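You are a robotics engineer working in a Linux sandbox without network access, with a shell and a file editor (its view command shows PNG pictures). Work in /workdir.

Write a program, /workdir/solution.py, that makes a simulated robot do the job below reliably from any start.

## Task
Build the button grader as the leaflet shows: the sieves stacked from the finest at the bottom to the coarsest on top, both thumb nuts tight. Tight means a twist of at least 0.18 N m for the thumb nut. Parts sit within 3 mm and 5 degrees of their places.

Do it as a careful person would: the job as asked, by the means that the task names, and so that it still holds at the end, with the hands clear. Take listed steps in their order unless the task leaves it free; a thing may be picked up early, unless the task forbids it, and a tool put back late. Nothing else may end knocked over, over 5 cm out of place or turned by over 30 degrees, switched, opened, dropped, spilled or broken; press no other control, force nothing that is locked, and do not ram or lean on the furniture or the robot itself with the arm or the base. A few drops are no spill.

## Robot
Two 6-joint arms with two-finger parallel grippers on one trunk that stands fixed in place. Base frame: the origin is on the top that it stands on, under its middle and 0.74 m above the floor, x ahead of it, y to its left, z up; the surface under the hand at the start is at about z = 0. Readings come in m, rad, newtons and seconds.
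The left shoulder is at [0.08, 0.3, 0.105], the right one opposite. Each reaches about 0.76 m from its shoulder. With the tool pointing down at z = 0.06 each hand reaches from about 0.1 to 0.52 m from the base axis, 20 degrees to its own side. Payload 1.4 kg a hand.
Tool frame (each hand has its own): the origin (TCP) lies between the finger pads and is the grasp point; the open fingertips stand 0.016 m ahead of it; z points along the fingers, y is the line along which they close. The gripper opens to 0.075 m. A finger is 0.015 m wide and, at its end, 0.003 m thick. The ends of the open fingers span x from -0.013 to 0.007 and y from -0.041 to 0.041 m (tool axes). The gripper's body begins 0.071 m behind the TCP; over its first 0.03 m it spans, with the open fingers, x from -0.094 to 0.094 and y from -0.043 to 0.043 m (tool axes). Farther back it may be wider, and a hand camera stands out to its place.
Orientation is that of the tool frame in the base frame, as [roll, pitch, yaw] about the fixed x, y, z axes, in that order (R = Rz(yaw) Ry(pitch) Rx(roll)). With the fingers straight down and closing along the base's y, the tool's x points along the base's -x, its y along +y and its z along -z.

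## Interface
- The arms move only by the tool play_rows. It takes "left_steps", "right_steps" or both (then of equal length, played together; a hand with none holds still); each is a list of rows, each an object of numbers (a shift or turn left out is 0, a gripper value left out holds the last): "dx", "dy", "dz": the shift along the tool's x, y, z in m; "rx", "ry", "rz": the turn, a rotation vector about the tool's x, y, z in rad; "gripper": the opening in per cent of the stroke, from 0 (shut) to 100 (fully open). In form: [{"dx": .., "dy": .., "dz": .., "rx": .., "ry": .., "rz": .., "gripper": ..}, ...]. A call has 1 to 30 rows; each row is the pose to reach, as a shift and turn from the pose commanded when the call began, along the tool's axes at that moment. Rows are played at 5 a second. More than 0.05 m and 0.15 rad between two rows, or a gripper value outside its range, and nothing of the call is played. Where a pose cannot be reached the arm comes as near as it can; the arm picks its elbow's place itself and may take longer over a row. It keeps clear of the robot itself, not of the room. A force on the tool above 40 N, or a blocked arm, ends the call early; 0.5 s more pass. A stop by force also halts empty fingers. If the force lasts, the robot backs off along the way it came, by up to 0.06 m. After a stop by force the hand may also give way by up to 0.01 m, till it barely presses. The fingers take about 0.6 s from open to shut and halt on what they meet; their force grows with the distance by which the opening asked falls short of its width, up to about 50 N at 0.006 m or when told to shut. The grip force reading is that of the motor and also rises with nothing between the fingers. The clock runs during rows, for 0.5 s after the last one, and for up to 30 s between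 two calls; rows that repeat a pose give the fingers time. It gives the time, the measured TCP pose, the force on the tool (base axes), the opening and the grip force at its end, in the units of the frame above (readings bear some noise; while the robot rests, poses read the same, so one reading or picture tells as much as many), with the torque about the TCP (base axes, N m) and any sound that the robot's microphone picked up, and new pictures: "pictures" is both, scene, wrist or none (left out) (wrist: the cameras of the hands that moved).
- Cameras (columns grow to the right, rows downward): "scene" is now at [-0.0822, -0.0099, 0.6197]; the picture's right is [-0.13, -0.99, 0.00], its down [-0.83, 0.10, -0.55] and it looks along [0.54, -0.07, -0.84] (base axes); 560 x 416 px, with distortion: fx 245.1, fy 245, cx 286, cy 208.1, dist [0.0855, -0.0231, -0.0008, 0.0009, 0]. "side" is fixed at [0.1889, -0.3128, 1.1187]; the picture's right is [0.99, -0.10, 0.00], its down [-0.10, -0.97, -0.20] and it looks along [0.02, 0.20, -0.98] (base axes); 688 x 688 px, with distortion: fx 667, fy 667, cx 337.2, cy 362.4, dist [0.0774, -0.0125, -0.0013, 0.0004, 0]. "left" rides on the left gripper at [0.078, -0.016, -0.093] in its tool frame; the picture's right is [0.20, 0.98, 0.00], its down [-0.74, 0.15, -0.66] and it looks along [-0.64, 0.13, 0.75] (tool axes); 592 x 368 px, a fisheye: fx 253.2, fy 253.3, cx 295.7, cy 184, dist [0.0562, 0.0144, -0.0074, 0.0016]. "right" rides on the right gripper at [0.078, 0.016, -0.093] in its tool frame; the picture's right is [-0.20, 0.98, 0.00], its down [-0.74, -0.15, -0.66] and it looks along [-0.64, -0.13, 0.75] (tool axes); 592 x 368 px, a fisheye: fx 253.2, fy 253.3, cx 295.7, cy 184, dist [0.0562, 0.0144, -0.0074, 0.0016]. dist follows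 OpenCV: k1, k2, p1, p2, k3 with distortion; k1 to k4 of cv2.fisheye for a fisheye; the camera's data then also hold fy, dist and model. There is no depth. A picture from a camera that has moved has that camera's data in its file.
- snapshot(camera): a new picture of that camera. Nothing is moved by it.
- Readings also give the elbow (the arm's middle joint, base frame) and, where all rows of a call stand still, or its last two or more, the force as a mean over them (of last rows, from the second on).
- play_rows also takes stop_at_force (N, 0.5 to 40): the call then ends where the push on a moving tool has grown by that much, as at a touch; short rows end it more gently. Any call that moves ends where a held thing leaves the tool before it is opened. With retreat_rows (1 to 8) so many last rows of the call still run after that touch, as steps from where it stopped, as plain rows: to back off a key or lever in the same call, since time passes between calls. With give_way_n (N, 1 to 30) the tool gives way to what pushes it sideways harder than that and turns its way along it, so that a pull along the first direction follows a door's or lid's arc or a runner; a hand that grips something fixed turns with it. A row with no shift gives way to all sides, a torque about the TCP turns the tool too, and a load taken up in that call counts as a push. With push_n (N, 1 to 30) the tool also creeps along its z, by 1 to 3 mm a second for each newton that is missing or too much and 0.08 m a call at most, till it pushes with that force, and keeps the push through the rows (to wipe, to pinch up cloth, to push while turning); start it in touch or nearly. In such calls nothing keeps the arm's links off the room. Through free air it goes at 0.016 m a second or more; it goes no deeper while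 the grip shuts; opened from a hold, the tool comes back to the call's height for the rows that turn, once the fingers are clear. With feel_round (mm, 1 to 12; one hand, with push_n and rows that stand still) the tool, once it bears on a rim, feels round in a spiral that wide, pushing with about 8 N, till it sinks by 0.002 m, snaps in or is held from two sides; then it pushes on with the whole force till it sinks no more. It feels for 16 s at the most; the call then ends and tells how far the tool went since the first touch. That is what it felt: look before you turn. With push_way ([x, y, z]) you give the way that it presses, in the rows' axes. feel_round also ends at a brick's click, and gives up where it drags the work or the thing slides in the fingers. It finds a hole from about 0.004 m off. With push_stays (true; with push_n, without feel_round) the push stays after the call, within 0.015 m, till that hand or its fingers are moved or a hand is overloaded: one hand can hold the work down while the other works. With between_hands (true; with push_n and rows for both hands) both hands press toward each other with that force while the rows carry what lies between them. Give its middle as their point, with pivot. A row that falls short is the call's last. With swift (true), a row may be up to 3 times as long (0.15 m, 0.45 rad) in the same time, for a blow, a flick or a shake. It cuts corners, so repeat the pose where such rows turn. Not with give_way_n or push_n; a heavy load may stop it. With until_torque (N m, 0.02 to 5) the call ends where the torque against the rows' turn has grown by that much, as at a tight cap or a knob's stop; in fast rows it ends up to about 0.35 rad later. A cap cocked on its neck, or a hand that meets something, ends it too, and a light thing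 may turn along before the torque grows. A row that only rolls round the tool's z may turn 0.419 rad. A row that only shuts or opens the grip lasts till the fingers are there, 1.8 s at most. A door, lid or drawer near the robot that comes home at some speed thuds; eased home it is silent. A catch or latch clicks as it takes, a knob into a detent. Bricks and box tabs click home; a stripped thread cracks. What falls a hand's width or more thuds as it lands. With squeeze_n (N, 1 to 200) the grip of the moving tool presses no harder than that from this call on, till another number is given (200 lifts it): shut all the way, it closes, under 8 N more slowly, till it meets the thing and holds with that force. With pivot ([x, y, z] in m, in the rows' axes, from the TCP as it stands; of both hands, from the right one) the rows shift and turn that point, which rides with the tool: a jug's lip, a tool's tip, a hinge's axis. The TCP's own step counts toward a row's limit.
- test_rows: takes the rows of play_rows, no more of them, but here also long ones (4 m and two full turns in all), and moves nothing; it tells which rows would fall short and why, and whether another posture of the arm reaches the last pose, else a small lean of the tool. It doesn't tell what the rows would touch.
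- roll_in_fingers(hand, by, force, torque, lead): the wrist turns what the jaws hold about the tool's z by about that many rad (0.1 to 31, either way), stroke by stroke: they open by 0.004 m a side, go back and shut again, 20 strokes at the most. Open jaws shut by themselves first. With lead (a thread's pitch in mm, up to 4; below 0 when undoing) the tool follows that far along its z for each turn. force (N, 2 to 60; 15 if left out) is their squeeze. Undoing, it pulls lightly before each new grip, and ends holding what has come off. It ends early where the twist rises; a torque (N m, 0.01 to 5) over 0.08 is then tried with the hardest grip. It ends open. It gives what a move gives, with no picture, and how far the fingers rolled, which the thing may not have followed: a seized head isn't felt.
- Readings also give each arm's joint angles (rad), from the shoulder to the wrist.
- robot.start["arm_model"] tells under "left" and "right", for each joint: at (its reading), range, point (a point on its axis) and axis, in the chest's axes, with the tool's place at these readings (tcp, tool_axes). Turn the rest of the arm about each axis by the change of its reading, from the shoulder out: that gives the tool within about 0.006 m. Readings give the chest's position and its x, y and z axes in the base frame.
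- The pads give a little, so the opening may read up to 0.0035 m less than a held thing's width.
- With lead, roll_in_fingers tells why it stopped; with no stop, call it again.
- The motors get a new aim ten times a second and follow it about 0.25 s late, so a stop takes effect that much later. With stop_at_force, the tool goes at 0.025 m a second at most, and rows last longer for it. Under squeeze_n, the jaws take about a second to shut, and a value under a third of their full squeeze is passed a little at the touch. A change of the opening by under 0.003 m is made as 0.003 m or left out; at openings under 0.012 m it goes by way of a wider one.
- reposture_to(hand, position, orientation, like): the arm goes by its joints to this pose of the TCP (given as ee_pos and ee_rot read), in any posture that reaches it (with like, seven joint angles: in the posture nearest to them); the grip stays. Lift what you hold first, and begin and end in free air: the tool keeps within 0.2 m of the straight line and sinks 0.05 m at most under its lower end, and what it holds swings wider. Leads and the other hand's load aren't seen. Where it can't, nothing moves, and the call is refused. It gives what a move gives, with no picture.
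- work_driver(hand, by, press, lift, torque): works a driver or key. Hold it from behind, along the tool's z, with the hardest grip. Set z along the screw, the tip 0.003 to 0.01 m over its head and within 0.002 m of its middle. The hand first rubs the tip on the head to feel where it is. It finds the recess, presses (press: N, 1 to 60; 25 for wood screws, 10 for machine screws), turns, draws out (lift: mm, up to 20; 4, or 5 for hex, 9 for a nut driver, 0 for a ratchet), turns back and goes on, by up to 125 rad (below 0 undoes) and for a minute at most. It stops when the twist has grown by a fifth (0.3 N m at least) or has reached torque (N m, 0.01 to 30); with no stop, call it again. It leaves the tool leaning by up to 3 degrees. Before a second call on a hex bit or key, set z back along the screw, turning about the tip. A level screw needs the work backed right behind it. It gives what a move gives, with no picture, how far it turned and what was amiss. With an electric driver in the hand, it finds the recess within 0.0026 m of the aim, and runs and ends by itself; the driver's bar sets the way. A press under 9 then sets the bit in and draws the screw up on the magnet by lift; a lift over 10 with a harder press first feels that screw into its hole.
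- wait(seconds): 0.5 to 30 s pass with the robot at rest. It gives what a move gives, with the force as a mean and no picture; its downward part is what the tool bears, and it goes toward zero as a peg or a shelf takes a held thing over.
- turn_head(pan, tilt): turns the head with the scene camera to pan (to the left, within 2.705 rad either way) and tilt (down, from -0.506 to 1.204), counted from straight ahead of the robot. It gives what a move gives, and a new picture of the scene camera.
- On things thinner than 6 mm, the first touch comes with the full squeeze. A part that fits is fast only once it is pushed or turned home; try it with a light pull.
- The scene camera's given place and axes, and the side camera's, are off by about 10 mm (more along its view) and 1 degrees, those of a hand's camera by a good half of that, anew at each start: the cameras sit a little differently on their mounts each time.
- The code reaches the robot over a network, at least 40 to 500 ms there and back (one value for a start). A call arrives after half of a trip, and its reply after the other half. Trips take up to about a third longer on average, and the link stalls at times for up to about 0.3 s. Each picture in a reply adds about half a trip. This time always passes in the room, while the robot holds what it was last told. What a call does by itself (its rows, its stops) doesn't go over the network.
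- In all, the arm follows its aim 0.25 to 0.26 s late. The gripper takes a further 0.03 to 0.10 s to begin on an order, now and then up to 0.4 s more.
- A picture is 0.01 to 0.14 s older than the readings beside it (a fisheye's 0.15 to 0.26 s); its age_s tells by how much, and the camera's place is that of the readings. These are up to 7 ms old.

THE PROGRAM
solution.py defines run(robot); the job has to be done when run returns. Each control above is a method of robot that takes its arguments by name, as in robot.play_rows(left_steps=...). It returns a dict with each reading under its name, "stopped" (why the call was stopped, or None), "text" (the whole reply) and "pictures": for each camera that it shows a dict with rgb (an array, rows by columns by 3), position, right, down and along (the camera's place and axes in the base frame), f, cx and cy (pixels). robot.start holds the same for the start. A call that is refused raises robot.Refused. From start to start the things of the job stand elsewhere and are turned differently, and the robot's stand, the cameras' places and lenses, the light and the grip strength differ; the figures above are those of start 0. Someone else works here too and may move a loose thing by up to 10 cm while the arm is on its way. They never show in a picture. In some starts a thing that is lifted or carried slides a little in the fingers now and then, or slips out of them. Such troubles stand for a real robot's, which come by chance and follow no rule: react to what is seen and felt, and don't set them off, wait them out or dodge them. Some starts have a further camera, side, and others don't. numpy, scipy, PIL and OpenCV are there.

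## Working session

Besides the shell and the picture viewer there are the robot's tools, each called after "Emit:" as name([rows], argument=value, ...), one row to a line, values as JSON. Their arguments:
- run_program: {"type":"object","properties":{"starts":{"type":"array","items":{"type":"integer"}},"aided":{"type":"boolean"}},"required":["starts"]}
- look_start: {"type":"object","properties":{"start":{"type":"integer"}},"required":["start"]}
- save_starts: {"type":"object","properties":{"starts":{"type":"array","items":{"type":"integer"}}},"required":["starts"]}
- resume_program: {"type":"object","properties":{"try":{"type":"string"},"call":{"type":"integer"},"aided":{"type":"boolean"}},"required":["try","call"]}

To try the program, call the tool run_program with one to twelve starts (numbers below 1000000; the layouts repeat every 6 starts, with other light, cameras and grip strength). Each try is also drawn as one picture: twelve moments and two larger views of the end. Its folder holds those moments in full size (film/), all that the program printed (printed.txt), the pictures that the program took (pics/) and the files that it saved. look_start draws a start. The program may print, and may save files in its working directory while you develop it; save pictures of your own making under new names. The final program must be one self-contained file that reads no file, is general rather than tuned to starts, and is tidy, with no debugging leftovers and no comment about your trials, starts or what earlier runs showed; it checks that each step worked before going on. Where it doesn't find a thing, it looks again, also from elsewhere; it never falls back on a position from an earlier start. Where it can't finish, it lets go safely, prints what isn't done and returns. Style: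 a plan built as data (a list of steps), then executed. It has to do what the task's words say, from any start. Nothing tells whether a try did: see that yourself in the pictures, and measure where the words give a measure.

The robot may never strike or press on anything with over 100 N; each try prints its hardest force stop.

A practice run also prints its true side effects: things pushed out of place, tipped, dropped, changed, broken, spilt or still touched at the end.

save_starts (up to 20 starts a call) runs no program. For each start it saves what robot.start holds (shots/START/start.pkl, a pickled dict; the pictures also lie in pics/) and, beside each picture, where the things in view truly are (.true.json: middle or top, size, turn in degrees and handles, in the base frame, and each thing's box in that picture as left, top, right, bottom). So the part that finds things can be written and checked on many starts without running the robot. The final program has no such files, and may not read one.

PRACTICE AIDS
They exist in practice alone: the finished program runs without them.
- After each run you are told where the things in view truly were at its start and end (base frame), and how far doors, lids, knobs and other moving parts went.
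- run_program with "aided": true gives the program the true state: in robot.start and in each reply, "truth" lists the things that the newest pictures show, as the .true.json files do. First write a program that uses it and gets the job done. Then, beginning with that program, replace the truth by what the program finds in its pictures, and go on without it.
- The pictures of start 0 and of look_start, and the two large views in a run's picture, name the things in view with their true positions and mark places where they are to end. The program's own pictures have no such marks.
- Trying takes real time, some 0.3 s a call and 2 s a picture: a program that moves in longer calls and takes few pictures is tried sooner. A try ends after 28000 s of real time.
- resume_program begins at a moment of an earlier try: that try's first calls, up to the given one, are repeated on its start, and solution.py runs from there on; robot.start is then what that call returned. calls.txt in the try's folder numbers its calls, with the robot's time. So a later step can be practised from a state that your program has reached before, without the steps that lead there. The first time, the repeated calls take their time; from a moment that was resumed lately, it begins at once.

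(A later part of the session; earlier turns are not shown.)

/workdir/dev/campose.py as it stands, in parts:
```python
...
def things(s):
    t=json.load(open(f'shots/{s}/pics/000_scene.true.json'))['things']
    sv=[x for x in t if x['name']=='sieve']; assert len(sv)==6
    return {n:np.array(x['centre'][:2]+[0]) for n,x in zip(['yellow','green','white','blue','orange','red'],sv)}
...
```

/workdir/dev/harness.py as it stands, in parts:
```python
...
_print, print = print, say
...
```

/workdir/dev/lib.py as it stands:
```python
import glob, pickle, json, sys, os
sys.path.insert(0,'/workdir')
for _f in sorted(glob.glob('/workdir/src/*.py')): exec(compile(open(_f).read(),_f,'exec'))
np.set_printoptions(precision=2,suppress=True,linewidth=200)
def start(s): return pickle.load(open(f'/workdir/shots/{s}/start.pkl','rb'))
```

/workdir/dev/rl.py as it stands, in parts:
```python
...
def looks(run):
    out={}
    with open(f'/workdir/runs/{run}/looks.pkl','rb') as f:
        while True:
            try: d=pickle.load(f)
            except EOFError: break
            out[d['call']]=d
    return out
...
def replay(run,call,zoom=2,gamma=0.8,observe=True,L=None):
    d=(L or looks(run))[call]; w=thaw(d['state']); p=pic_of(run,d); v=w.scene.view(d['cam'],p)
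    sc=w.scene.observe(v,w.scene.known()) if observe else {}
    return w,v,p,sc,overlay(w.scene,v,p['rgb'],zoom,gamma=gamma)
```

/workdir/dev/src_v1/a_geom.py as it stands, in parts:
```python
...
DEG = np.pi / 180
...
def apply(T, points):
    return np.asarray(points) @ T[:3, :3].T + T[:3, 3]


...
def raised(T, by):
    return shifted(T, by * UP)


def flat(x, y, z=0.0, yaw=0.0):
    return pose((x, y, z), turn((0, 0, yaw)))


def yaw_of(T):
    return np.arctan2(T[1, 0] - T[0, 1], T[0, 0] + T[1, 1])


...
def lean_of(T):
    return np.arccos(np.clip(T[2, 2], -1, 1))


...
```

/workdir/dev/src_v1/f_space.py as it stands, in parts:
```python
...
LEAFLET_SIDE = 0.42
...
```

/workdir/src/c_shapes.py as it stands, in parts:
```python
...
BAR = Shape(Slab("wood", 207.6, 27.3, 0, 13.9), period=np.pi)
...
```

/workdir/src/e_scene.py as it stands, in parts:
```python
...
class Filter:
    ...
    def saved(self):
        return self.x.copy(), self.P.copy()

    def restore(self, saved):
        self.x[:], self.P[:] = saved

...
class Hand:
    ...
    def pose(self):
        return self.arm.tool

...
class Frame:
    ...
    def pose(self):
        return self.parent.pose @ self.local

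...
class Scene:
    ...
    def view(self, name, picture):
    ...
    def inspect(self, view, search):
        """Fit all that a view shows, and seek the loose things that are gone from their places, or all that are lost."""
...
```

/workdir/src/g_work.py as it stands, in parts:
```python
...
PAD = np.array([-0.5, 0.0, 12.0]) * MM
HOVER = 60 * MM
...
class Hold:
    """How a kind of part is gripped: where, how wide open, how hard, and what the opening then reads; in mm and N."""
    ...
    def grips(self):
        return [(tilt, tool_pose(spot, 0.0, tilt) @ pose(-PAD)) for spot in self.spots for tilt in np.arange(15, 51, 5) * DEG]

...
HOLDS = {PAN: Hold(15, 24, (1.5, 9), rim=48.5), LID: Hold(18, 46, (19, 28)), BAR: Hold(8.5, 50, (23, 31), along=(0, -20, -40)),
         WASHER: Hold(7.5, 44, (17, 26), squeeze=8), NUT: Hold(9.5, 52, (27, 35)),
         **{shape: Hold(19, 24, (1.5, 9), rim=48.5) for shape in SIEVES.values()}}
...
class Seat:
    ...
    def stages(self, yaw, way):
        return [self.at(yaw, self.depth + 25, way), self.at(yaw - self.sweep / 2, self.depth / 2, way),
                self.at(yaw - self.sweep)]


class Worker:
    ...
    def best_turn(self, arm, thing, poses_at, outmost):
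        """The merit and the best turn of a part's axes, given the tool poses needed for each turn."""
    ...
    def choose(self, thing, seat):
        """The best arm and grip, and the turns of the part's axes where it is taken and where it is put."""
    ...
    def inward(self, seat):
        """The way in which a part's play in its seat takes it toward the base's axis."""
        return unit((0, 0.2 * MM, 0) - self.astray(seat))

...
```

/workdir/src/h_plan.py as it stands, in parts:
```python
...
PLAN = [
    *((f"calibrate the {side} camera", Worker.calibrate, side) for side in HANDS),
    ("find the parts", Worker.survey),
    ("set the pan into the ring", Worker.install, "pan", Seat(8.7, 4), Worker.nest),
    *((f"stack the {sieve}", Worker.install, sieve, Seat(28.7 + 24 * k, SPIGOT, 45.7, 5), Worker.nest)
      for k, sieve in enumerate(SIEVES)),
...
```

```bash
cd /workdir && cat dev/rl.py; echo ------; cat dev/harness.py; echo -----; cat dev/st.py; echo ----; cat dev/t3.py; ls dev; ls /tmp/*.py
```

```text
from vis import *
import io, time
_h=open('/workdir/dev/harness.py').read()
import lib
_ns=vars(lib); _ns['CONFIG']={}
exec(compile(_h[:_h.index('def log(')],'harness','exec'),_ns)
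thaw,freeze=_ns['thaw'],_ns['freeze']
def ck(run,call): return thaw(pickle.load(open(f'/workdir/runs/{run}/ck_{call}.pkl','rb'))[1])
def looks(run):
    out={}
    with open(f'/workdir/runs/{run}/looks.pkl','rb') as f:
        while True:
            try: d=pickle.load(f)
            except EOFError: break
            out[d['call']]=d
    return out
def trail(run): return pickle.load(open(f'/workdir/runs/{run}/trail.pkl','rb'))
def pic_of(run,d):
    if 'png' in d: return dict(d['pic'],rgb=cv2.imdecode(d['png'],1)[...,::-1].copy())
    fs=[f for f in sorted(glob.glob(f'/workdir/runs/{run}/pics/*.png')) if '/000_' not in f and '026_scene' not in f]
    return dict(d['pic'],rgb=cv2.imread(fs[sorted(looks(run)).index(d['call'])])[...,::-1].copy())
    fs=glob.glob(f"/workdir/runs/{run}/pics/{d['call']:03d}_{d['cam']}.png")
    return dict(d['pic'],rgb=cv2.imread(fs[0])[...,::-1].copy())
def replay(run,call,zoom=2,gamma=0.8,observe=True,L=None):
    d=(L or looks(run))[call]; w=thaw(d['state']); p=pic_of(run,d); v=w.scene.view(d['cam'],p)
    sc=w.scene.observe(v,w.scene.known()) if observe else {}
    return w,v,p,sc,overlay(w.scene,v,p['rgb'],zoom,gamma=gamma)
------


# ================================================================ development harness
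import io, pickle, time, traceback, os, glob
np.set_printoptions(precision=1, suppress=True, linewidth=220, floatmode="fixed")
TRUE = {'grader base': 'base', 'catch pan': 'pan', 'sieve': 'sieve', 'grader lid': 'lid', 'clamp bar': 'bar', 'rubber washer': 'washer', 'thumb nut': 'nut'}
G = globals()


def _names():
    out = {k: v for k, v in G.items() if isinstance(v, (type, Shape)) and (isinstance(v, Shape) or v.__module__ == Shape.__module__)}
    out.update({'sieve ' + k.split()[0]: v for k, v in SIEVES.items()})
    return out


def freeze(obj):
    names = {id(v): k for k, v in _names().items()}

    class P(pickle.Pickler):
        def persistent_id(self, o):
            return 'robot' if isinstance(o, Spy) else names.get(id(o))
    f = io.BytesIO()
    P(f).dump(obj)
    return f.getvalue()


def thaw(data, robot=None):
    names = {**_names(), 'robot': robot}

    class U(pickle.Unpickler):
        def persistent_load(self, k):
            return names[k]
    w = U(io.BytesIO(data)).load()
    for hand in w.scene.hands.values():
        hand.arm.offset, hand.arm.play = w.scene.estimate.x[hand.offset], w.scene.estimate.x[hand.play]
    return w


class Spy:
    def __init__(self, robot, calls=0):
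        self.robot, self.start, self.Refused = robot, robot.start, robot.Refused
        self.calls, self.truth, self.time, self.pics, self.worker, self.trail = calls, [], 0.0, 0, None, []

    def __getattr__(self, name):
        def call(**kw):
            self.calls += 1
            reply = getattr(self.robot, name)(**kw)
            self.time = reply.get('time', self.time)
            self.trail.append((self.calls, name, kw,
                               {k: v for k, v in reply.items() if k not in ('pictures', 'text', 'truth')}))
            if reply.get('stopped'):
                log('STOPPED', reply['stopped'])
            if reply.get('sound'):
                log('SOUND', reply['sound'])
            if name == 'snapshot':
                self.pics += 1
                self.truth = reply.get('truth') or []
                if CONFIG.get('keep', True):
                    pic = reply['pictures'][kw['camera']]
                    with open('looks.pkl', 'ab') as f:
                        pickle.dump(dict(call=self.calls, cam=kw['camera'], pic={k: v for k, v in pic.items() if k != 'rgb'},
                                         png=cv2.imencode('.png', pic['rgb'][..., ::-1])[1], truth=self.truth, state=freeze(self.worker)), f)
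            return reply
        return call


def log(*a):
    with open('log.txt', 'a') as f:
        _print(f'[{SPY.calls} {SPY.time:.0f}s]', *a, file=f)


def say(*a, _print=print):
    log(*a)
    _print(f'[{SPY.calls}]', *a)


_print, print = print, say


def true_of(thing):
    kind = 'sieve' if thing.name in FINE_TO_COARSE else thing.name.split()[-1]
    c = apply(thing.pose, UP * thing.shape.height / 2)
    some = [t for t in SPY.truth if TRUE.get(t['name']) == kind]
    return (min(some, key=lambda t: norm(c - t['centre'])), c) if some else (None, c)


def err_of(thing):
    t, c = true_of(thing)
    if t is None:
        return '-'
    e = f"{(c - t['centre']) * 1000} tilt {lean_of(thing.pose) / DEG:.1f}/{t['tilt']}"
    return e + (f" yaw {wrap(yaw_of(thing.pose) / DEG - t['yaw'], 180):.1f}" if thing.shape.period else '')


def show(a):
    if isinstance(a, np.ndarray) and a.shape == (6,):
        return np.r_[a[:3] * 1000, a[3:] / DEG]
    return round(float(a), 2) if isinstance(a, (float, np.floating)) else a


def note(self, *what):
    log('  ', *map(show, what))


def look(self, *names, _look=Worker.look, **kw):
    scores = _look(self, *names, **kw)
    focus = [a.held for a in self.arms.values() if a.held] + [self.base] + ([FOCUS[0]] if FOCUS else [])
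    log('   look', *names, ' '.join(f'{t.name}:{s:.2f}' for t, s in scores.items() if t in focus or s < 0.6), '|', *(f'{t.name} {err_of(t)};' for t in dict.fromkeys(focus) if t.known))
    return scores


def pick(self, thing, *a, _pick=Worker.pick, **kw):
    FOCUS[:] = [thing]
    return _pick(self, thing, *a, **kw)


def follow(self, arm, path, *a, _follow=Body.follow, **kw):
    q, lag = arm.joints, arm.lag
    _follow(self, arm, path, *a, **kw)
    if CONFIG.get('joints'):
        log('     want', np.round((path[-1] - q) / DEG, 2).tolist(), 'over', np.round((arm.joints - path[-1]) / DEG, 2).tolist(),
            'lag', np.round(lag / DEG, 2).tolist(), np.round(arm.lag / DEG, 2).tolist())


def track(self, arm, nut, seat, _track=Worker.track):
    FOCUS[:] = [nut]
    _track(self, arm, nut, seat)
    t, b = true_of(nut)[0], true_of(self.base)[0]
    if t:
        log('   nut true', t['centre'], t.get('yaw'), 'base', b and b['centre'], b and b.get('yaw'))


Worker.track = track
Body.follow = follow
FOCUS = []
Worker.note, Worker.look, Worker.pick = note, look, pick


def attempt(worker, *step, _attempt=attempt):
    k = next((k for k, s in enumerate(PLAN) if s[0] == step[0]), None)
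    if k is not None:
        pickle.dump((k, freeze(worker)), open(f'ck_{SPY.calls}.pkl', 'wb'))
    log(f'STEP {k} {step[0]} t={SPY.time:.0f} pics={SPY.pics} cpu={time.process_time():.0f} real={time.time() - SPY.t0:.0f}')
    return _attempt(worker, *step)


def upgrade(worker):
    for arm in worker.arms.values():
        arm.__dict__.setdefault('way', np.zeros(6))
        arm.vigour = np.ones((2, 6))
    T = worker.things
    if 'nut 1' in T:
        for kind in ('nut', 'washer'):
            T['left ' + kind], T['right ' + kind] = T.pop(kind + ' 1'), T.pop(kind + ' 2')
        worker.scene.sort_pairs()


def run(robot):
    global SPY
    first = 0
    if CONFIG.get('resume'):
        folder, call = CONFIG['resume']
        if isinstance(folder, dict):
            folder, call = folder[min(folder, key=lambda t: abs(t - robot.start['time']))]
        SPY = Spy(robot, call)
        first, data = pickle.load(open(f'/workdir/runs/{folder}/ck_{call}.pkl', 'rb'))
        worker = thaw(data, SPY)
        first = CONFIG.get('first', first)
        for k, v in dict(homes={}, failures=0).items():
            worker.__dict__.setdefault(k, v)
        upgrade(worker)
    else:
        SPY = Spy(robot)
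        worker = Worker(SPY)
    SPY.worker, SPY.t0 = worker, time.time()
    try:
        if 'experiment' in G:
            return experiment(worker)
        execute(worker, PLAN[first:CONFIG.get('last')])
        pickle.dump((CONFIG.get('last'), freeze(worker)), open(f'ck_{SPY.calls}.pkl', 'wb'))
        say(f'END t={SPY.time:.0f} pics={SPY.pics} cpu={time.process_time():.0f} real={time.time() - SPY.t0:.0f}')
    except Exception:
        say(traceback.format_exc()[-900:])
    finally:
        pickle.dump(SPY.trail, open('trail.pkl', 'wb'))
-----
from rl import *
import re
np.set_printoptions(precision=1,suppress=True,linewidth=220,floatmode='fixed')
fmt=lambda v:f'{v[0]:+.1f},{v[1]:+.1f}'
for run in sys.argv[1:]:
    L=looks(run); log=open(f'/workdir/runs/{run}/log.txt').read()
    steps={int(k):int(c) for c,k in re.findall(r'\[(\d+) \d+s\] STEP (\d+)',log)}
    if 16 not in steps: continue
    # truth relative to the base, averaged over late looks (the base jiggles, which dithers the rounding)
    acc={}
    for c,d in L.items():
        b=[t for t in d['truth'] if t['name']=='grader base']
        if c<steps[12] or not b: continue
        for t in d['truth']:
            if t['name'] in('sieve','catch pan','grader lid'): acc.setdefault(round((t['centre'][2]-0.021)/0.024),[]).append(np.array(t['centre'][:2])-b[0]['centre'][:2])
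    est=[]
    for k in range(3,11):
        w=ck(run,steps[k+1]); th=max((t for t in w.scene.known() if t.parent is w.base),key=lambda t:t.local[2,3]); est.append((th.pose-w.base.pose)[:2,3]*1000)
    print(run[-2:],'true',' '.join(fmt(1000*np.mean(acc[k],0)) if k in acc else '   ---   ' for k in range(8)),' max %.1f'%max(norm(1000*np.mean(v,0)) for v in acc.values()))
    print('   est ',' '.join(map(fmt,est)))
----
from vis import *
import time
ims=[]
for s in range(20):
    st=start(s); arms,sc=fresh(st); t0=time.time()
    tr=truth_of(json.load(open(f'shots/{s}/pics/000_scene.true.json'))['things'])
    v=sc.view('scene',st['pictures']['scene']); sc.balance(v)
    sco=sc.inspect(v,True); e=errs(sc,tr)
    print(s,round(time.time()-t0,1),v.camera.cast*100,' '.join(f"{t.name[:3]}:{norm(e[t.name]):.0f}/{(sco[t] or 0)*100:.0f}" if t.known else f'{t.name[:3]}:--' for t in sc.things.values()))
    print(*(f"   {t.name} {t.pose[:2,3]}" for t in sc.known() if norm(e[t.name])>50),end='')
    if s in (0,4): ims.append(overlay(sc,v,st['pictures']['scene']['rgb'],1.6))
mont(ims,2,1,'view/a.png')
ask.py
band.pkl
band.py
band2.py
band3.py
band4.pkl
band4.py
band5.py
base.py
bl.py
bt.py
bz.py
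cam0.py
campose.pkl
campose.py
cams.pkl
col.py
col2.py
dims.py
dims2.py
dims3.py
e1.py
e2.py
e3.py
ed.py
errfit.py
final_v1.py
finger.pkl
finger_ba.py
fp.py
fr.pkl
fr.py
fr2.py
fr3.py
fr4.py
fr5.py
fr6.py
fr7.py
fric.py
gauge.py
gauge2.py
gp.py
harness.py
hb.py
kin0.py
lf.py
lib.py
lu.py
mt.py
mv0.py
nd.py
nj.py
nutk.py
nv.py
plot.py
pm.py
rl.py
rt.py
rt2.py
rt3.py
sh.py
so.py
sq.py
sq2.py
src_bak1
src_bak2
src_bak3
src_bak4
src_bak5
src_bak6
src_bak7
src_bak8
src_v1
st.py
t1.py
t2.py
t3.py
t4.py
t5.py
t6.py
tl.py
tr.py
trk0.py
vis.py
ws.py
wz.py
wz2.py
x1.py
x2.py
x3.py
x4.py
xdrop.py
xlib.py
z_exp_old.py
zm.py
/tmp/c.py
/tmp/d1.py
/tmp/e.py
/tmp/e1.py
/tmp/e2.py
/tmp/e3.py
/tmp/eq.py
/tmp/q.py
/tmp/t.py
/tmp/unused.py
```

```bash
cd /workdir && cat src/f_space.py; ls runs/033_start48; cat /tmp/q.py
```

```text
# ---------------------------------------------------------------- keeping clear

FINGER_BALLS = np.array([(x, thick / 2, z, r) for z, thick, r, xs in (
    (13, 3, 3, (-1.5, 4)), (7, 4, 3.5, (-8, -2, 4)), (-2, 6, 4.5, (-16, -7, 3)), (-13, 8, 5.5, (-26, -17, -8, 2)),
    (-27, 13, 8, (-36, -25, -13, -1)), (-43, 20, 11, (-55, -38, -21, -4)), (-61, 25, 13, (-84, -65, -46, -26, -6)))
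    for x in xs]) * MM
GRIPPER_BALLS = np.array([(x, y, -82, 14) for x in (-83, -58, -31, -5) for y in (-30, 0, 30)]
                         + [(-44, 0, z, 31) for z in (-112, -137, -162, -187)] + [(-82, 0, -102, 16)]
                         + [(x, -x / 6, -124, 9) for x in (-5, 13, 31, 49, 67)] + [(92, -16, -117, 21)]) * MM
ARM_BALLS = slice(0, 21)
LEVERS = np.array([0.35, 0.35, 0.3, 0.2, 0.2, 0.1])
LEAFLET_SIDE = 0.42


def arm_balls(chain):
    """Balls round an arm's links at its reference posture: the link of each, its centre and its radius."""
    foot, shoulder, elbow, wrist, swivel, _ = chain.points
    forearm, pitch, ahead = unit(wrist - elbow), chain.axes[2], chain.axes[4]
    crook = elbow + 0.06 * (0.24 * forearm + 0.97 * np.cross(forearm, pitch))
    return ([(0, foot * (1, 1, 0) + 0.03 * UP, 0.05), (0, shoulder, 0.055)]
            + [(1, p, 0.037) for p in between(shoulder, elbow, 7)[1:-1]] + [(1, elbow, 0.055)]
            + [(2, p, 0.036) for p in between(crook, wrist, 9)[:-1]] + [(2, wrist, 0.042)]
            + [(3, (wrist + swivel) / 2, 0.036), (3, swivel + 0.01 * ahead, 0.036), (3, swivel + 0.036 * ahead, 0.038),
               (4, swivel - 0.04 * ahead, 0.036)])


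def balls(arm, q, opening):
    """Centres of the balls round an arm and its hand, for each posture, and their radii."""
    links, centres, radii = map(np.array, zip(*arm_balls(arm.chain)))
    finger = FINGER_BALLS + (0, opening / 2, 0, 0)
    hand = np.vstack([finger, finger * (1, -1, 1, 1), GRIPPER_BALLS * (1, arm.side, 1, 1)])
    links = np.r_[links, np.full(len(hand), 5)]
    centres = np.vstack([centres, apply(arm.chain.tool, hand[:, :3])])
    frames = arm.chain.links(q)[:, links]
    return np.einsum("nkab,kb->nka", frames[..., :3, :3], centres) + frames[..., :3, 3], np.r_[radii, hand[:, 3]]


class Space:
    """Tells how near an arm comes to anything, and finds ways round."""

    MARGIN = 20 * MM
    WALL_X = 0.7
    POLE = [((0.0, 0.0, 0.0), 0.055)] + [(p, 0.04) for p in between((0, 0, 0.05), (-0.07, 0, 0.65), 14)]

    def __init__(self, scene):
        self.scene = scene
        self.random = np.random.default_rng(0)

    def body(self, arm, q, opening):
        """The balls round an arm and round what it holds."""
        centres, radii = balls(arm, q, opening)
        if arm.held:
            points = apply(arm.held.local, arm.held.shape.corners[::1 + len(arm.held.shape.corners) // 90])
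            T = arm.chain.forward(np.atleast_2d(q))
            centres = np.hstack([centres, np.einsum("nab,kb->nka", T[:, :3, :3], points) + T[:, None, :3, 3]])
            radii = np.r_[radii, np.full(len(points), 3 * MM)]
        return centres, radii

    def gauge(self, arm, q, opening, ignore=None, alone=False):
        """For each posture: the least gap to anything, and how far out the arm leans toward the leaflet's side.

        At a part that is to be gripped, the fingertips may come close to the table or plate under it."""
        centres, radii = balls(arm, q, opening) if ignore else self.body(arm, q, opening)
        centres, radii = centres[:, 2:], radii[2:]
        x, z, tips = centres[..., 0], centres[..., 2], self.MARGIN * (radii < 6 * MM) * bool(ignore)
        gaps = np.minimum(z + tips, self.WALL_X - x)
        for thing in self.scene.placed():
            if thing is not ignore and not isinstance(thing.parent, Hand):
                local = apply(inverse(thing.pose), centres)
                if ignore and ignore.propped and thing is self.scene.base:
                    local[..., 2] += tips * (z < 30 * MM)
                near = (norm(local[..., :2]) < thing.shape.radius + 0.09) & (local[..., 2] < thing.shape.height + 0.09)
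                gaps[near] = np.minimum(gaps[near], thing.shape.distance(local[near]))
        fixed = [np.r_[centre, radius] for centre, radius in self.POLE]
        for hand in self.scene.hands.values():
            if hand.arm is not arm:
                others, sizes = self.body(hand.arm, hand.arm.rest if alone else hand.arm.joints, hand.arm.opening)
                some = (sizes > 8 * MM) | (np.arange(len(sizes)) % 4 == 0)
                fixed += list(np.c_[others[0], np.maximum(sizes, 12 * MM) + 12 * MM][some])
        fixed = np.array(fixed)
        gaps = np.minimum(gaps, (cdist(centres.reshape(-1, 3), fixed[:, :3]) - fixed[:, 3]).min(1).reshape(gaps.shape))
        outer = np.s_[:, ARM_BALLS.stop - 2:]
        to_foot = np.hypot(norm(centres[outer][..., :2] - arm.chain.foot), np.maximum(z[outer] - 0.11, 0)) - 0.055
        to_upper_arm = norm(centres[outer][:, :, None] - centres[:, None, :4]).min(2) - 0.04
        gaps[outer] = np.min([gaps[outer], to_foot, to_upper_arm], axis=0)
        return (gaps - radii).min(1), np.where(z - radii < 0.29, x + radii - 0.6 * z, 0).max(1)

    def sprouts(self, arm, nodes, goals):
        """A short step from each posture: toward its goal, upward, or by chance, mostly without turning the tool."""
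        count = len(nodes)
        kind = self.random.uniform(size=(count, 1))
        way = unit(self.random.normal(size=(count, 3)) + 6 * UP * (kind < 0.45))
        shift = way * self.random.uniform(0.015, 0.05, (count, 1))
        spin = self.random.normal(0, (0.05, 0.05, 0.15), (count, 3)) * (self.random.uniform(size=(count, 1)) < 0.5)
        steps = np.linalg.solve(arm.chain.jacobian(nodes)[1], np.hstack([shift, spin])[..., None])[..., 0]
        steps = np.where(kind < 0.2, goals - nodes, steps)
        steps = steps / np.maximum(1, norm(steps * LEVERS) / 0.07)[:, None]
        return np.clip(nodes + steps, np.minimum(nodes, arm.chain.low + arm.error + 4 * DEG),
                       np.maximum(nodes, arm.chain.high + arm.error - 4 * DEG))

    def route(self, arm, goal, opening):
        """A joint path from where the arm is to a posture, with as wide a margin as can be had."""
        for rounds, margin in ((16, self.MARGIN), (30, 0.7 * self.MARGIN), (60, 0.5 * self.MARGIN)):
            path = self.search(arm, np.array([arm.joints, goal]), opening, rounds, margin)
            if path:
                return path
        raise Trouble(f"there is no clear way for the {arm.name} hand")

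    def search(self, arm, ends, opening, rounds, margin):
        """Grow a tree of free postures from each end till the two can be joined."""
        gaps, leans = self.gauge(arm, ends, opening)

        def free(q):
            gap, lean = self.gauge(arm, q, opening)
            needed = np.minimum(gaps - 2 * MM, 0.7 * margin) + 0.05 * cdist(q * LEVERS, ends * LEVERS)
            return (gap > np.minimum(margin, needed.min(1))) & (lean < max(LEAFLET_SIDE, leans.max() + 0.01))

        def passable(a, b):
            way = between(a, b, int(3 + norm((a - b) * LEVERS) / 0.012))
            return free(way[2::4]).all() and free(way).all()

        def shortened(path):
            if len(path) == 1:
                return []
            far = next(k for k in range(len(path) - 1, 0, -1) if k == 1 or passable(path[0], path[k]))
            return [path[far]] + shortened(path[far:])

        def branch(k):
            return [nodes[k]] + (branch(parents[k]) if k > 1 else [])

        nodes, parents, sides, tries = ends, np.arange(2), np.arange(2), np.zeros(2)
        for _ in range(rounds):
            apart = cdist(nodes * LEVERS, nodes * LEVERS) + 9 * (sides[:, None] == sides)
            for _ in range(min(4, len(nodes) - 1)):
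                a, b = np.unravel_index((apart * (1 + tries[:, None] + tries)).argmin(), apart.shape)
                if passable(nodes[a], nodes[b]):
                    return shortened((branch(a)[::-1] + branch(b))[::1 - 2 * sides[a]])
                tries[[a, b]] += 1
            places = arm.chain.forward(nodes)[:, :3, 3]
            chance = np.exp(-apart.min(1) / 0.15) / (cdist(places, places) < 0.03).sum(1) ** 3.0
            picks = self.random.choice(len(nodes), 40, p=chance / np.bincount(sides, chance)[sides] / 2)
            new = self.sprouts(arm, nodes[picks], nodes[apart[picks].argmin(1)])
            for share in (1.0, 0.33, 0.67):
                sound = free(share * new + (1 - share) * nodes[picks]) if len(new) else slice(None)
                picks, new = picks[sound], new[sound]
            nodes, parents, sides = np.vstack([nodes, new]), np.r_[parents, picks], np.r_[sides, sides[picks]]
            tries = np.r_[tries, np.zeros(len(new))]
        return None

    def merit(self, arm, poses, opening, ignore=None, alone=False, outmost=LEAFLET_SIDE):
        """How good tool poses are for working: at most 2, and below 0 where the arm cannot be."""
        if not len(poses):
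            return np.zeros(0)
        q, room = arm.reach(np.array(poses))
        merit, able = np.full(len(q), -1.0), room > 2.5 * DEG
        if able.any():
            gap, lean = self.gauge(arm, q[able], opening, ignore, alone)
            worth = np.sqrt(np.clip(gap / self.MARGIN, 0, 1)) + np.sqrt(np.minimum(room[able] / (15 * DEG), 1))
            merit[able] = np.where(gap > 3 * MM, worth / (1 + np.maximum(lean - outmost, 0) / 0.03), -1.0)
        return merit


calls.txt
ck_0.pkl
ck_114.pkl
ck_147.pkl
ck_16.pkl
ck_190.pkl
ck_222.pkl
ck_258.pkl
ck_295.pkl
ck_335.pkl
ck_38.pkl
ck_387.pkl
ck_73.pkl
ck_8.pkl
film
film.png
log.txt
looks.pkl
pics
printed.txt
solution.py
trail.pkl
import sys; sys.path.insert(0,'/workdir/dev')
from rl import *
L=looks('033_start48')
for c in (355,362,365,374,386):
    c=min(k for k in L if k>=c); w,v,p,sc,im=replay('033_start48',c,L=L,observe=False)
    v=w.scene.view(L[c]['cam'],p); w.scene.inspect(v,True); b=w.things['bar']
    print(c,b.known,np.round(b.pose[:3,3],3),round(lean_of(b.pose)/DEG,1),round(yaw_of(b.pose)/DEG), np.round(apply(b.pose,[[-.104,0,0],[.104,0,0]]),3).tolist(), len(L[c]['truth']))
print(w.base.pose[:3,3],{n:np.round(t.pose[:3,3],3).tolist() for n,t in w.things.items() if t.parent is Ground})
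```

```bash
cd /workdir && cat dev/lib.py | head -40; python3 /tmp/q.py; sed -n '/STEP 11/,$p' runs/033_start48/log.txt | cut -c1-220 | head -60
```

```text
import glob, pickle, json, sys, os
sys.path.insert(0,'/workdir')
for _f in sorted(glob.glob('/workdir/src/*.py')): exec(compile(open(_f).read(),_f,'exec'))
np.set_printoptions(precision=2,suppress=True,linewidth=200)
def start(s): return pickle.load(open(f'/workdir/shots/{s}/start.pkl','rb'))
355 True [ 0.4 -0.1  0.0] 0.0 91 [[0.364, -0.156, 0.0], [0.362, 0.052, -0.0]] 0
362 True [ 0.4  0.0 -0.0] 0.0 90 [[0.363, -0.104, -0.0], [0.361, 0.104, -0.0]] 0
365 True [ 0.4 -0.1 -0.0] 0.0 91 [[0.364, -0.157, -0.0], [0.361, 0.051, 0.0]] 0
374 True [ 0.4 -0.0  0.0] 0.0 91 [[0.364, -0.104, -0.0], [0.362, 0.104, 0.0]] 0
386 True [ 0.4 -0.0  0.0] 0.0 91 [[0.365, -0.106, 0.0], [0.361, 0.102, -0.0]] 0
[ 0.3 -0.1  0.0] {'base': [0.27, -0.057, 0.0], 'bar': [0.363, -0.002, 0.0], 'left nut': [0.27, 0.393, -0.0], 'right nut': [0.236, -0.505, -0.0], 'left washer': [0.388, 0.391, 0.0], 'right washer': [0.484, -0.412, -0.0]}
[335 627s] STEP 11 put the bar over the studs t=627 pics=84 cpu=66 real=1561
[335 627s]    chose 4.33 left 140.0 [-28.1   0.0  17.4   0.0   0.0   0.0]
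[339 640s]    look left base:0.85 bar:1.00 | base [0.6 0.1 0.4] tilt 0.1/0 yaw 0.9; bar [ 1.4  2.4 -0.2] tilt 0.0/0 yaw 0.9;
[342 644s]    look left base:0.63 bar:0.97 right washer:0.29 | base [ 0.6 -0.1  0.4] tilt 0.1/0 yaw 0.9; bar [ 1.9  4.0 -0.2] tilt 0.0/0 yaw 1.1;
[345 649s]    look left base:0.55 bar:0.94 right washer:0.10 | base [0.7 0.0 0.4] tilt 0.1/0 yaw 0.9; bar [ 1.5  3.9 -0.2] tilt 0.0/0 yaw 1.2;
[350 658s]    look left base:0.80 yellow sieve:0.56 bar:0.86 | bar [ 1.3  3.3 -0.1] tilt 0.5/1 yaw 0.5; base [0.6 0.1 0.4] tilt 0.1/0 yaw 0.9;
[351 662s] STOPPED stopped in row 7 (left hand): the held thing left the tool; the commanded pose is now the measured one
[351 662s] Trying to put the bar over the studs: the left arm was stopped: stopped in row 7 (left hand): the held thing left the tool; the commanded pose is now the measured one.
[355 674s]    look right base:0.79 red sieve:0.47 bar:0.97 | base -; bar -;
[355 674s] Trying to put the bar over the studs: no hand can bring the bar to its place.
[358 680s]    look right bar:0.00 | base -;
[362 694s]    look left base:0.70 yellow sieve:0.52 bar:0.75 | base -; bar -;
[362 694s] Trying to put the bar over the studs: no hand can bring the bar to its place.
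[365 703s]    look left base:0.87 blue sieve:0.56 bar:0.97 | base -; bar -;
[365 703s] Trying to put the bar over the studs: no hand can bring the bar to its place.
[370 719s]    look right bar:0.00 | base -;
[374 735s]    look left base:0.79 yellow sieve:0.55 bar:0.76 | base -; bar -;
[374 735s] Trying to put the bar over the studs: no hand can bring the bar to its place.
[378 751s]    look right base:0.75 yellow sieve:0.57 left washer:0.47 bar:0.98 | base -; bar -;
[378 751s] Trying to put the bar over the studs: no hand can bring the bar to its place.
[382 762s]    look right base:0.93 bar:0.00 | base -;
[386 777s]    look left base:0.68 yellow sieve:0.52 bar:0.95 | base -; bar -;
[386 777s] Trying to put the bar over the studs: no hand can bring the bar to its place.
[386 777s] STEP None let go safely t=777 pics=97 cpu=90 real=1880
[387 786s] Not done: put the bar over the studs; put the left washer on; put the right washer on; start the left nut; start the right nut; tighten the left nut; tighten the right nut; take the hands clear.
[387 786s] END t=786 pics=97 cpu=90 real=1893
```

```bash
cd /workdir && cat src/b_arm.py
```

```text
# ---------------------------------------------------------------- the arms

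JOINTS = [0, 1, 3, 4, 5, 6]
FRICTION_LAG = np.array([0.45, 0.32, 1.1, 1.35, 1.0, 0.8]) * DEG
LAG_BY_STRETCH = np.array([0.0, 1.36, 0.0, 0.0, 0.0, 0.0]) * DEG
BACKLASH = np.array([0.17, 0.0, 0.0, 0.0, 0.0, 0.0]) * DEG
SCATTER = np.array([0.2, 0.2, 0.45, 0.1, 0.1, 0.1]) * DEG
FULL_OPENING = 0.075


class Chain:
    """Kinematics of one arm, for many postures at once."""

    def __init__(self, model, chest):
        self.home = np.array(model["at"])[JOINTS]
        self.low, self.high = np.array(model["range"])[JOINTS].T
        self.points = apply(chest, np.array(model["point"])[JOINTS])
        self.axes = unit(np.array(model["axis"])[JOINTS] @ chest[:3, :3].T)
        self.tool = chest @ pose(model["tcp"], nearest_rotation(np.array(model["tool_axes"]).T))
        self.cross = np.array([np.cross(np.eye(3), a) for a in self.axes])
        self.foot = self.points[0, :2]

    def links(self, q):
        q = np.atleast_2d(q) - self.home
        frames, T = [], np.eye(4)
        for j, K in enumerate(self.cross):
            R = np.eye(3) + np.sin(q[:, j, None, None]) * K + (1 - np.cos(q[:, j, None, None])) * (K @ K)
            step = np.zeros((len(q), 4, 4))
            step[:, :3, :3], step[:, :3, 3], step[:, 3, 3] = R, self.points[j] - R @ self.points[j], 1
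            T = T @ step
            frames.append(T)
        return np.stack(frames, 1)

    def forward(self, q):
        T = self.links(q)[:, 5] @ self.tool
        return T[0] if np.ndim(q) == 1 else T

    def jacobian(self, q):
        """Tool poses, and the TCP's shift and turn (base axes) per joint."""
        L = self.links(q)
        T = L[:, 5] @ self.tool
        axes = np.einsum("njab,jb->nja", L[:, :, :3, :3], self.axes)
        points = np.einsum("njab,jb->nja", L[:, :, :3, :3], self.points) + L[:, :, :3, 3]
        return T, np.concatenate([np.cross(axes, T[:, None, :3, 3] - points), axes], 2).transpose(0, 2, 1)

    def friction(self, q):
        """How far each joint trails its aim; the shoulder does so the more, the farther the arm is stretched."""
        L = self.links(q)
        shoulder, elbow, wrist = (L[:, j, :2, :3] @ self.points[j] + L[:, j, :2, 3] for j in (1, 2, 4))
        lag = FRICTION_LAG + np.outer(norm(elbow + 2 * wrist - 3 * shoulder), LAG_BY_STRETCH)
        return lag[0] if np.ndim(q) == 1 else lag

    def seed(self, T):
        away = T[:, :2, 3] - self.foot
        heading = np.arctan2(away[:, 1], away[:, 0])
        q = np.tile([0.0, 0.2, 1.5, 1.1, np.pi / 2, 0.0], (len(T), 1))
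        q[:, 0] = heading * np.sign(self.axes[0, 2])
        roll = wrap(heading_of(T) - heading)
        q[:, 5] = np.clip(roll * np.sign(self.axes[5, 2]), -2.0, 2.0)
        return q

    def solve(self, targets, seed=None):
        """Joint angles for tool poses, and how far inside the joints' ranges each lies (below 0: out of reach)."""
        T = np.reshape(targets, (-1, 4, 4))
        q = self.seed(T) if seed is None else np.tile(seed, (len(T), 1))
        weight = np.r_[1, 1, 1, 0.25, 0.25, 0.25]
        for _ in range(25):
            F, J = self.jacobian(q)
            error = np.hstack([T[:, :3, 3] - F[:, :3, 3], turn_of(T[:, :3, :3] @ F[:, :3, :3].transpose(0, 2, 1))])
            error, J = error * weight, J * weight[:, None]
            if np.abs(error).max() < 1e-6:
                break
            Jt = J.transpose(0, 2, 1)
            step = np.linalg.solve(Jt @ J + 1e-5 * np.eye(6), Jt @ error[..., None])[..., 0]
            q = np.clip(q + step / np.maximum(1, np.abs(step).max(1, keepdims=True) / 0.4), self.low - 0.3, self.high + 0.3)
        room = np.where(norm(error) < 2e-4, np.minimum(q - self.low, self.high - q).min(1), -1.0)
        return (q[0], room[0]) if np.ndim(targets) == 2 else (q, room)


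class Arm:
    """One arm: its readings, its calibration, and rows that make up for the joints' friction."""

    def __init__(self, name, start):
        self.name = name
        self.side = 1 if name == "left" else -1
        self.chain = Chain(start["arm_model"][name], pose(start["chest position"], np.array(start["chest axes"]).T))
        self.offset = np.zeros(6)
        self.play = np.zeros(6)
        self.slack = np.zeros(6)
        self.lag = np.zeros(6)
        self.way = np.zeros(6)
        self.vigour = np.ones((2, 6))
        along, right = unit(np.array([-0.643, 0.133 * self.side, 0.754])), np.array([0.203 * self.side, 0.979, 0.0])
        self.mount = pose((0.0775, -0.016 * self.side, -0.0935),
                          nearest_rotation(np.column_stack([right, np.cross(along, right), along])))
        parked = tool_pose(np.r_[self.chain.foot + (0.2, 0.15 * self.side), 0.24], 0.6 * self.side, 30 * DEG)
        self.rest = self.chain.solve(parked)[0]
        self.held = None
        self.motors = None
        self.read(start)

    def read(self, reply):
        name = self.name
        T = pose(reply[name + "_ee_pos"], Rotation.from_euler("xyz", reply[name + "_ee_rot"]).as_matrix())
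        self.motors = self.chain.solve(T, np.array(reply[name + "_joint angles"])[JOINTS])[0]
        self.opening = reply[name + "_opening"]
        self.force = np.array(reply[name + "_wrist_force"])
        self.torque = np.array(reply[name + "_torque"])

    @property
    def error(self):
        return self.offset + self.play + self.slack

    @property
    def joints(self):
        return self.motors + self.error

    @property
    def tool(self):
        return self.chain.forward(self.joints)

    @property
    def friction(self):
        return self.chain.friction(self.joints)

    def reach(self, targets, near=False):
        """True joint angles for tool poses, and the room that the motors have left there."""
        q, room = self.chain.solve(targets, self.joints if near else None)
        motors = q - self.error
        return q, np.where(room > -1, np.minimum(motors - self.chain.low, self.chain.high - motors).min(-1), -1.0)

    def arc(self):
        """The shoulder or the elbow, whichever lowers the tool more steeply: its turn and the tool's shift per metre up."""
        J = self.chain.jacobian(self.joints)[1][0]
        joint = min((1, 2), key=lambda j: norm(J[:2, j]) / abs(J[2, j]) + 0.1 * j)
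        return np.eye(6)[joint] / J[2, joint], J[:3, joint] / J[2, joint]

    def miss(self, target, point):
        """The way from a point of the tool to its target, and each joint's effect on that point.

        Height is counted along the arc, on which the tool sinks most truly, and lean about the held part's axes."""
        T, J = (a[0] for a in self.chain.jacobian(self.joints))
        J[:3] += np.cross(J[3:].T, T[:3, :3] @ point).T
        axes = np.eye(6)
        axes[:2, 2] = -self.arc()[1][:2]
        if self.held:
            axes[3:, 3:] = turn((0, 0, -yaw_of(self.held.pose)))
        return axes @ miss_of(T, target, point), axes @ J

    def aims(self, path):
        """Motor aims that lead each joint along the path by its backlash and its friction lag."""
        aims, lag, slack, last = [], self.lag, self.slack, self.joints
        for q, friction in zip(path, self.chain.friction(path)):
            way = np.where(np.abs(q - last) > 0.06 * DEG, np.sign(q - last), 0)
            lag = np.where(way == 0, lag, way * np.maximum(friction, way * lag))
            slack = np.where(way == 0, slack, -way * BACKLASH)
            last = np.where(way == 0, last, q)
            aims.append(np.clip(last - self.offset - self.play - slack + lag, self.chain.low + 0.002, self.chain.high - 0.002))
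        return np.array(aims)

    def arrive(self, path):
        """Note the way in which each joint has last run on a path through free air, unless it turned back at the end."""
        for left in path[-1] - path:
            self.way = np.where(np.abs(left) > 1.5 * DEG, np.sign(left), self.way * (left * self.way > -0.05 * DEG))
        self.slack = np.where(self.way == 0, self.slack, -self.way * BACKLASH)
        self.vigour = np.where(self.way == 0, self.vigour, 0.6 * self.vigour + 0.4)

    def recentre(self):
        """At rest after such a path each joint trails by its friction; any more is sag, which is discounted bit by bit."""
        excess = np.abs(self.way) * self.lag - self.way * self.friction
        self.lag = self.lag - excess + 0.8 * np.clip(excess, -0.9 * DEG, 0.9 * DEG)

    def rows(self, aims, opening):
        start = inverse(self.chain.forward(self.motors + self.lag))
        rows = [dict(zip(("dx", "dy", "dz", "rx", "ry", "rz"), map(float, twist_of(start @ T))))
                for T in self.chain.forward(aims)]
        return rows if opening is None else [dict(row, gripper=float(100 * opening / FULL_OPENING)) for row in rows]

    def spans(self, path):
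        """The length of each leg of a joint path, in rows at full speed."""
        T = self.chain.forward(np.asarray(path))
        angles = norm(turn_of(T[1:, :3, :3] @ T[:-1, :3, :3].transpose(0, 2, 1)))
        return np.max([norm(np.diff(T[:, :3, 3], axis=0)) / 0.032, angles / 0.095,
                       np.abs(np.diff(path, axis=0)).max(1) / 0.12], axis=0)

    def timed(self, path, speed=1.0):
        """A joint path cut into rows, eased in and out."""
        path = np.vstack([self.joints, path])
        fine = np.vstack([between(a, b, 9)[:-1] for a, b in zip(path, path[1:])] + [path[-1]])
        length = np.r_[0, np.cumsum(self.spans(fine) + 1e-9)] / speed
        count = int(np.ceil(length[-1] + min(2.0, 2 * length[-1])))
        pace = np.minimum(1.0, (1 + np.minimum(np.arange(count), np.arange(count)[::-1])) / 3)
        at = np.cumsum(pace) / pace.sum() * length[-1]
        return np.stack([np.interp(at, length, fine[:, j]) for j in range(6)], 1)


class Body:
    """The robot: plays joint paths and keeps the readings."""

    def __init__(self, robot):
        self.robot = robot
        self.arms = {name: Arm(name, robot.start) for name in HANDS}
        self.on_move = None
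        self.stopped = None

    def take(self, reply, aims=None):
        self.stopped = reply.get("stopped") or next((reply[key] for key in reply if "out of reach" in key), None)
        for name, arm in self.arms.items():
            if name + "_ee_pos" not in reply:
                continue
            before, aim = arm.motors, arm.motors + arm.lag
            arm.read(reply)
            travel, driven = np.abs(arm.motors - before), aims is not None and name in aims
            if driven:
                aim = aims[name][-1]
                travel = np.maximum(travel, np.ptp(aims[name], axis=0) - 3 * arm.friction)
            arm.lag = np.zeros(6) if driven and self.stopped else aim - arm.motors
            arm.slack = np.clip(arm.slack + before - arm.motors, -BACKLASH, BACKLASH)
            if not driven:
                arm.recentre()
            arm.way = np.zeros(6)
            if self.on_move:
                self.on_move(arm, travel)
        return reply

    def send(self, arm, rows, aims, **options):
        self.take(self.robot.play_rows(**{arm.name + "_steps": rows}, **options), {arm.name: aims})

    def play(self, arm, aims, opening=None, **options):
        """Play motor aims in as many calls as they need."""
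        aims = np.vstack([arm.motors + arm.lag, aims])
        aims = np.vstack([between(a, b, int(2 + span / 1.45))[1:] for a, b, span in zip(aims, aims[1:], arm.spans(aims))])
        for part in np.array_split(aims, -(-len(aims) // 30)):
            self.send(arm, arm.rows(part, opening), part, **options)
            if self.stopped:
                break

    def follow(self, arm, path, speed=1.0, opening=None, free=True, **options):
        steps = np.vstack([arm.joints, arm.timed(path, speed)])
        self.play(arm, arm.aims(steps[1:]), opening, **options)
        if free and not self.stopped:
            arm.arrive(steps)

    def grip(self, arm, opening, squeeze=200):
        """Unload all joints, then work the fingers."""
        aims = between(arm.motors + arm.lag, arm.motors, 4)[[1, 2, 3, 3, 3, 3]]
        self.send(arm, arm.rows(aims[:4], None) + arm.rows(aims[4:], opening), aims, squeeze_n=squeeze)

    def trace(self, arm, poses, speed=0.5, **options):
        """Move the tool through poses that lie close together."""
        path, room = arm.reach(np.array(poses), near=True)
        if room.min() < -2 * DEG:
            raise Trouble(f"the {arm.name} hand cannot reach that far")
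        self.follow(arm, path, speed, **options)

    def line(self, arm, target, speed=0.5, **options):
        self.trace(arm, straight(arm.tool, target), speed, **options)

    def nudge(self, arm, target, point, within, vigour):
        """Jog the few joints that best cancel a small miss past their friction, and leave all joints unloaded."""
        miss, J = arm.miss(target, point)
        miss, J, best = miss / within, J / within[:, None], (np.inf, np.zeros(6))
        start, friction = arm.motors, arm.friction
        least, most = np.minimum(arm.chain.low + friction - start, 0), np.maximum(arm.chain.high - friction - start, 0)
        for count in range(1, 7):
            for some in map(list, itertools.combinations(range(6), count)):
                step, doubt = np.zeros(6), (J[:, some] ** 2).sum(0)
                step[some] = np.linalg.solve(J[:, some].T @ J[:, some] + np.diag(0.03 * doubt), J[:, some].T @ miss)
                step = np.clip(step, least, most)
                cost = ((J @ step - miss) ** 2).sum() + 0.5 * doubt @ (SCATTER[some] ** 2 + 0.06 * step[some] ** 2)
                best = min(best, (cost, step), key=lambda b: b[0])
        way = np.sign(best[1])
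        step = best[1] + np.abs(way) * (arm.slack + way * BACKLASH)
        size, used = np.abs(step) / friction, np.array([way < 0, way > 0])
        jog = size + (vigour * used).sum(0) * np.interp(size, (0, 0.16, 0.7, 2.0), (1.4, 1.85, 1.85, 1.5))
        moves = way * friction * np.array([0 * size, jog, size + np.clip(size - 1, 0, 1), size])
        self.play(arm, np.clip(start + moves, arm.chain.low, arm.chain.high))
        moved = (arm.motors - start) * way / friction
        return vigour + used * (0.3 * np.clip(size - moved, -1.0, 0.6) + 0.12 * (moved < 0.25 * size))

    def settle(self, arm, target, within, tries=5, point=(0, 0, 0), free=True):
        """Nudge until a point of the tool rests at its target; in free air, learn how hard each joint needs to be jogged."""
        point, vigour = np.array(point, float), arm.vigour
        for _ in range(tries):
            if close(arm.miss(target, point)[0], within):
                return
            vigour = np.clip(self.nudge(arm, target, point, within, vigour), 0.6, 2.4 if free else np.maximum(arm.vigour, 1.6))
            if free:
                arm.vigour = vigour
```

```bash
cd /workdir && cat > /tmp/g.py <<'EOF'
import sys; sys.path.insert(0,'/workdir/dev')
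from rl import *
import lib, time
L=looks('033_start48')
w,v,p,sc,im=replay('033_start48',355,L=L,observe=False)
v=w.scene.view(L[355]['cam'],p); w.scene.inspect(v,True); b=w.things['bar']
seat=PLAN[11][3]
for along in [(0,-20,-40),(0,-20,-40,-60),(0,-20,-40,-70)]:
    HOLDS[BAR]=Hold(8.5,50,(23,31),along=along)
    b.known=True; keep=b.nominal.copy(), w.scene.estimate.saved()
    t0=time.time()
    try:
        arm,grip,f,l=w.choose(b,seat); print(along,arm.name,180-lean_of(grip)/DEG,grip[:3,3]*1000,time.time()-t0)
    except Trouble as e: print(along,e,time.time()-t0)
    b.nominal=keep[0]; w.scene.estimate.restore(keep[1]); b.known=True
print(w.base.pose[:3,3], yaw_of(w.base.pose)/DEG)
EOF
python3 /tmp/g.py
```

```text
(0, -20, -40) no hand can bring the bar to its place 0.866748571395874
(0, -20, -40, -60) no hand can bring the bar to its place 0.7821695804595947
(0, -20, -40, -70) no hand can bring the bar to its place 0.8492648601531982
[ 0.3 -0.1  0.0] 90.94128380882323
```

```bash
cd /workdir && cat > /tmp/g.py <<'EOF'
import sys; sys.path.insert(0,'/workdir/dev')
from rl import *
import lib, time
L=looks('033_start48')
w,v,p,sc,im=replay('033_start48',355,L=L,observe=False)
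v=w.scene.view(L[355]['cam'],p); w.scene.inspect(v,True); thing=b=w.things['bar']
seat=PLAN[11][3]
self=w
HOLDS[BAR]=Hold(8.5,50,(23,31),along=(0,-20,-40,-55,-70,-85))
lying, base, way = thing.pose, self.base.pose, self.inward(seat)
outmost = max(LEAFLET_SIDE, apply(lying, thing.shape.corners)[:, 0].max() + 0.01)
for arm in self.arms.values():
    row=[]
    for tilt, grip in HOLDS[thing.shape].grips():
        take, first = self.best_turn(arm, thing, lambda yaw: [raised(lying @ flat(0, 0, 0, yaw) @ grip, lift) for lift in (0.0, HOVER)], outmost)
        put, last = self.best_turn(arm, thing, lambda yaw: [base @ stage @ grip for stage in seat.stages(yaw, way)], outmost)
        row.append(f'{take:+.1f}/{put:+.1f}')
        if len(row)==8: print(arm.name, round(apply(grip,PAD)[0]*1000), *row); row=[]
EOF
python3 /tmp/g.py; sed -n '/^def tool_pose/,/^$/p' src/a_geom.py
```

```text
left 0 -9.0/-9.0 -9.1/-9.0 -9.1/-9.0 -9.0/-8.9 -9.0/+1.4 -9.1/+1.8 -9.0/+1.8 -9.0/+1.7
left -20 -9.0/-9.0 -9.0/-9.0 -9.0/-9.0 -8.9/-8.9 -9.0/+1.5 -9.0/+1.9 -9.0/+1.9 -8.9/+1.8
left -40 -8.9/-9.0 -9.0/-8.9 -8.9/-9.0 -9.0/-9.0 -8.9/+1.5 -9.0/+1.9 -8.9/+1.9 -8.9/+1.9
left -55 -9.0/-9.0 -8.9/-9.0 -8.9/-9.0 -8.9/-9.0 -8.9/+1.5 -9.0/+1.7 -9.0/+1.8 -9.0/+1.9
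left -70 -9.0/-8.9 -8.9/-9.0 -9.0/-9.0 -9.0/-9.0 -9.0/+1.6 -9.0/+1.7 -9.1/+2.0 -8.9/+1.8
left -85 -9.0/-8.9 -9.0/-8.9 -9.0/-8.9 -9.0/-9.0 -8.9/+1.5 -8.9/+1.7 -8.9/+1.8 -9.0/+1.8
right 0 -9.0/-9.0 -9.0/-9.0 -9.0/-9.0 -9.0/-9.0 -9.0/-8.9 -9.0/+1.5 -9.0/+1.7 -8.9/+1.7
right -20 -9.0/-9.0 -9.0/-8.9 -9.0/-9.0 -9.0/-9.0 -9.0/-9.0 -9.0/+1.4 -9.0/+1.7 -9.0/+1.8
right -40 -9.0/-9.0 -8.9/-9.0 -9.0/-9.0 -9.0/-9.1 -9.0/-9.0 -9.0/-8.9 -8.9/+1.4 -8.9/+1.6
right -55 -9.1/-9.0 -8.9/-9.0 -8.9/-9.0 -9.0/-9.0 -9.0/-9.0 -9.0/-8.9 -9.0/-8.9 -9.0/+1.4
right -70 -9.0/-9.0 -9.0/-9.0 -8.9/-9.0 -9.0/-9.0 -8.9/-8.9 -9.0/-9.0 -8.9/-9.0 -9.0/-8.9
right -85 -9.0/-8.9 -9.0/-9.0 -9.0/-8.9 -9.0/-9.0 -8.9/-9.0 -8.9/-8.9 -8.9/-8.9 -9.0/-9.0
def tool_pose(position, yaw, tilt):
    """Fingers down and leaning by tilt toward the heading yaw; they close along a level line."""
    return pose(position, turn((0, 0, yaw)) @ turn((0, -tilt, 0)) @ np.diag([-1.0, 1.0, -1.0]))
```

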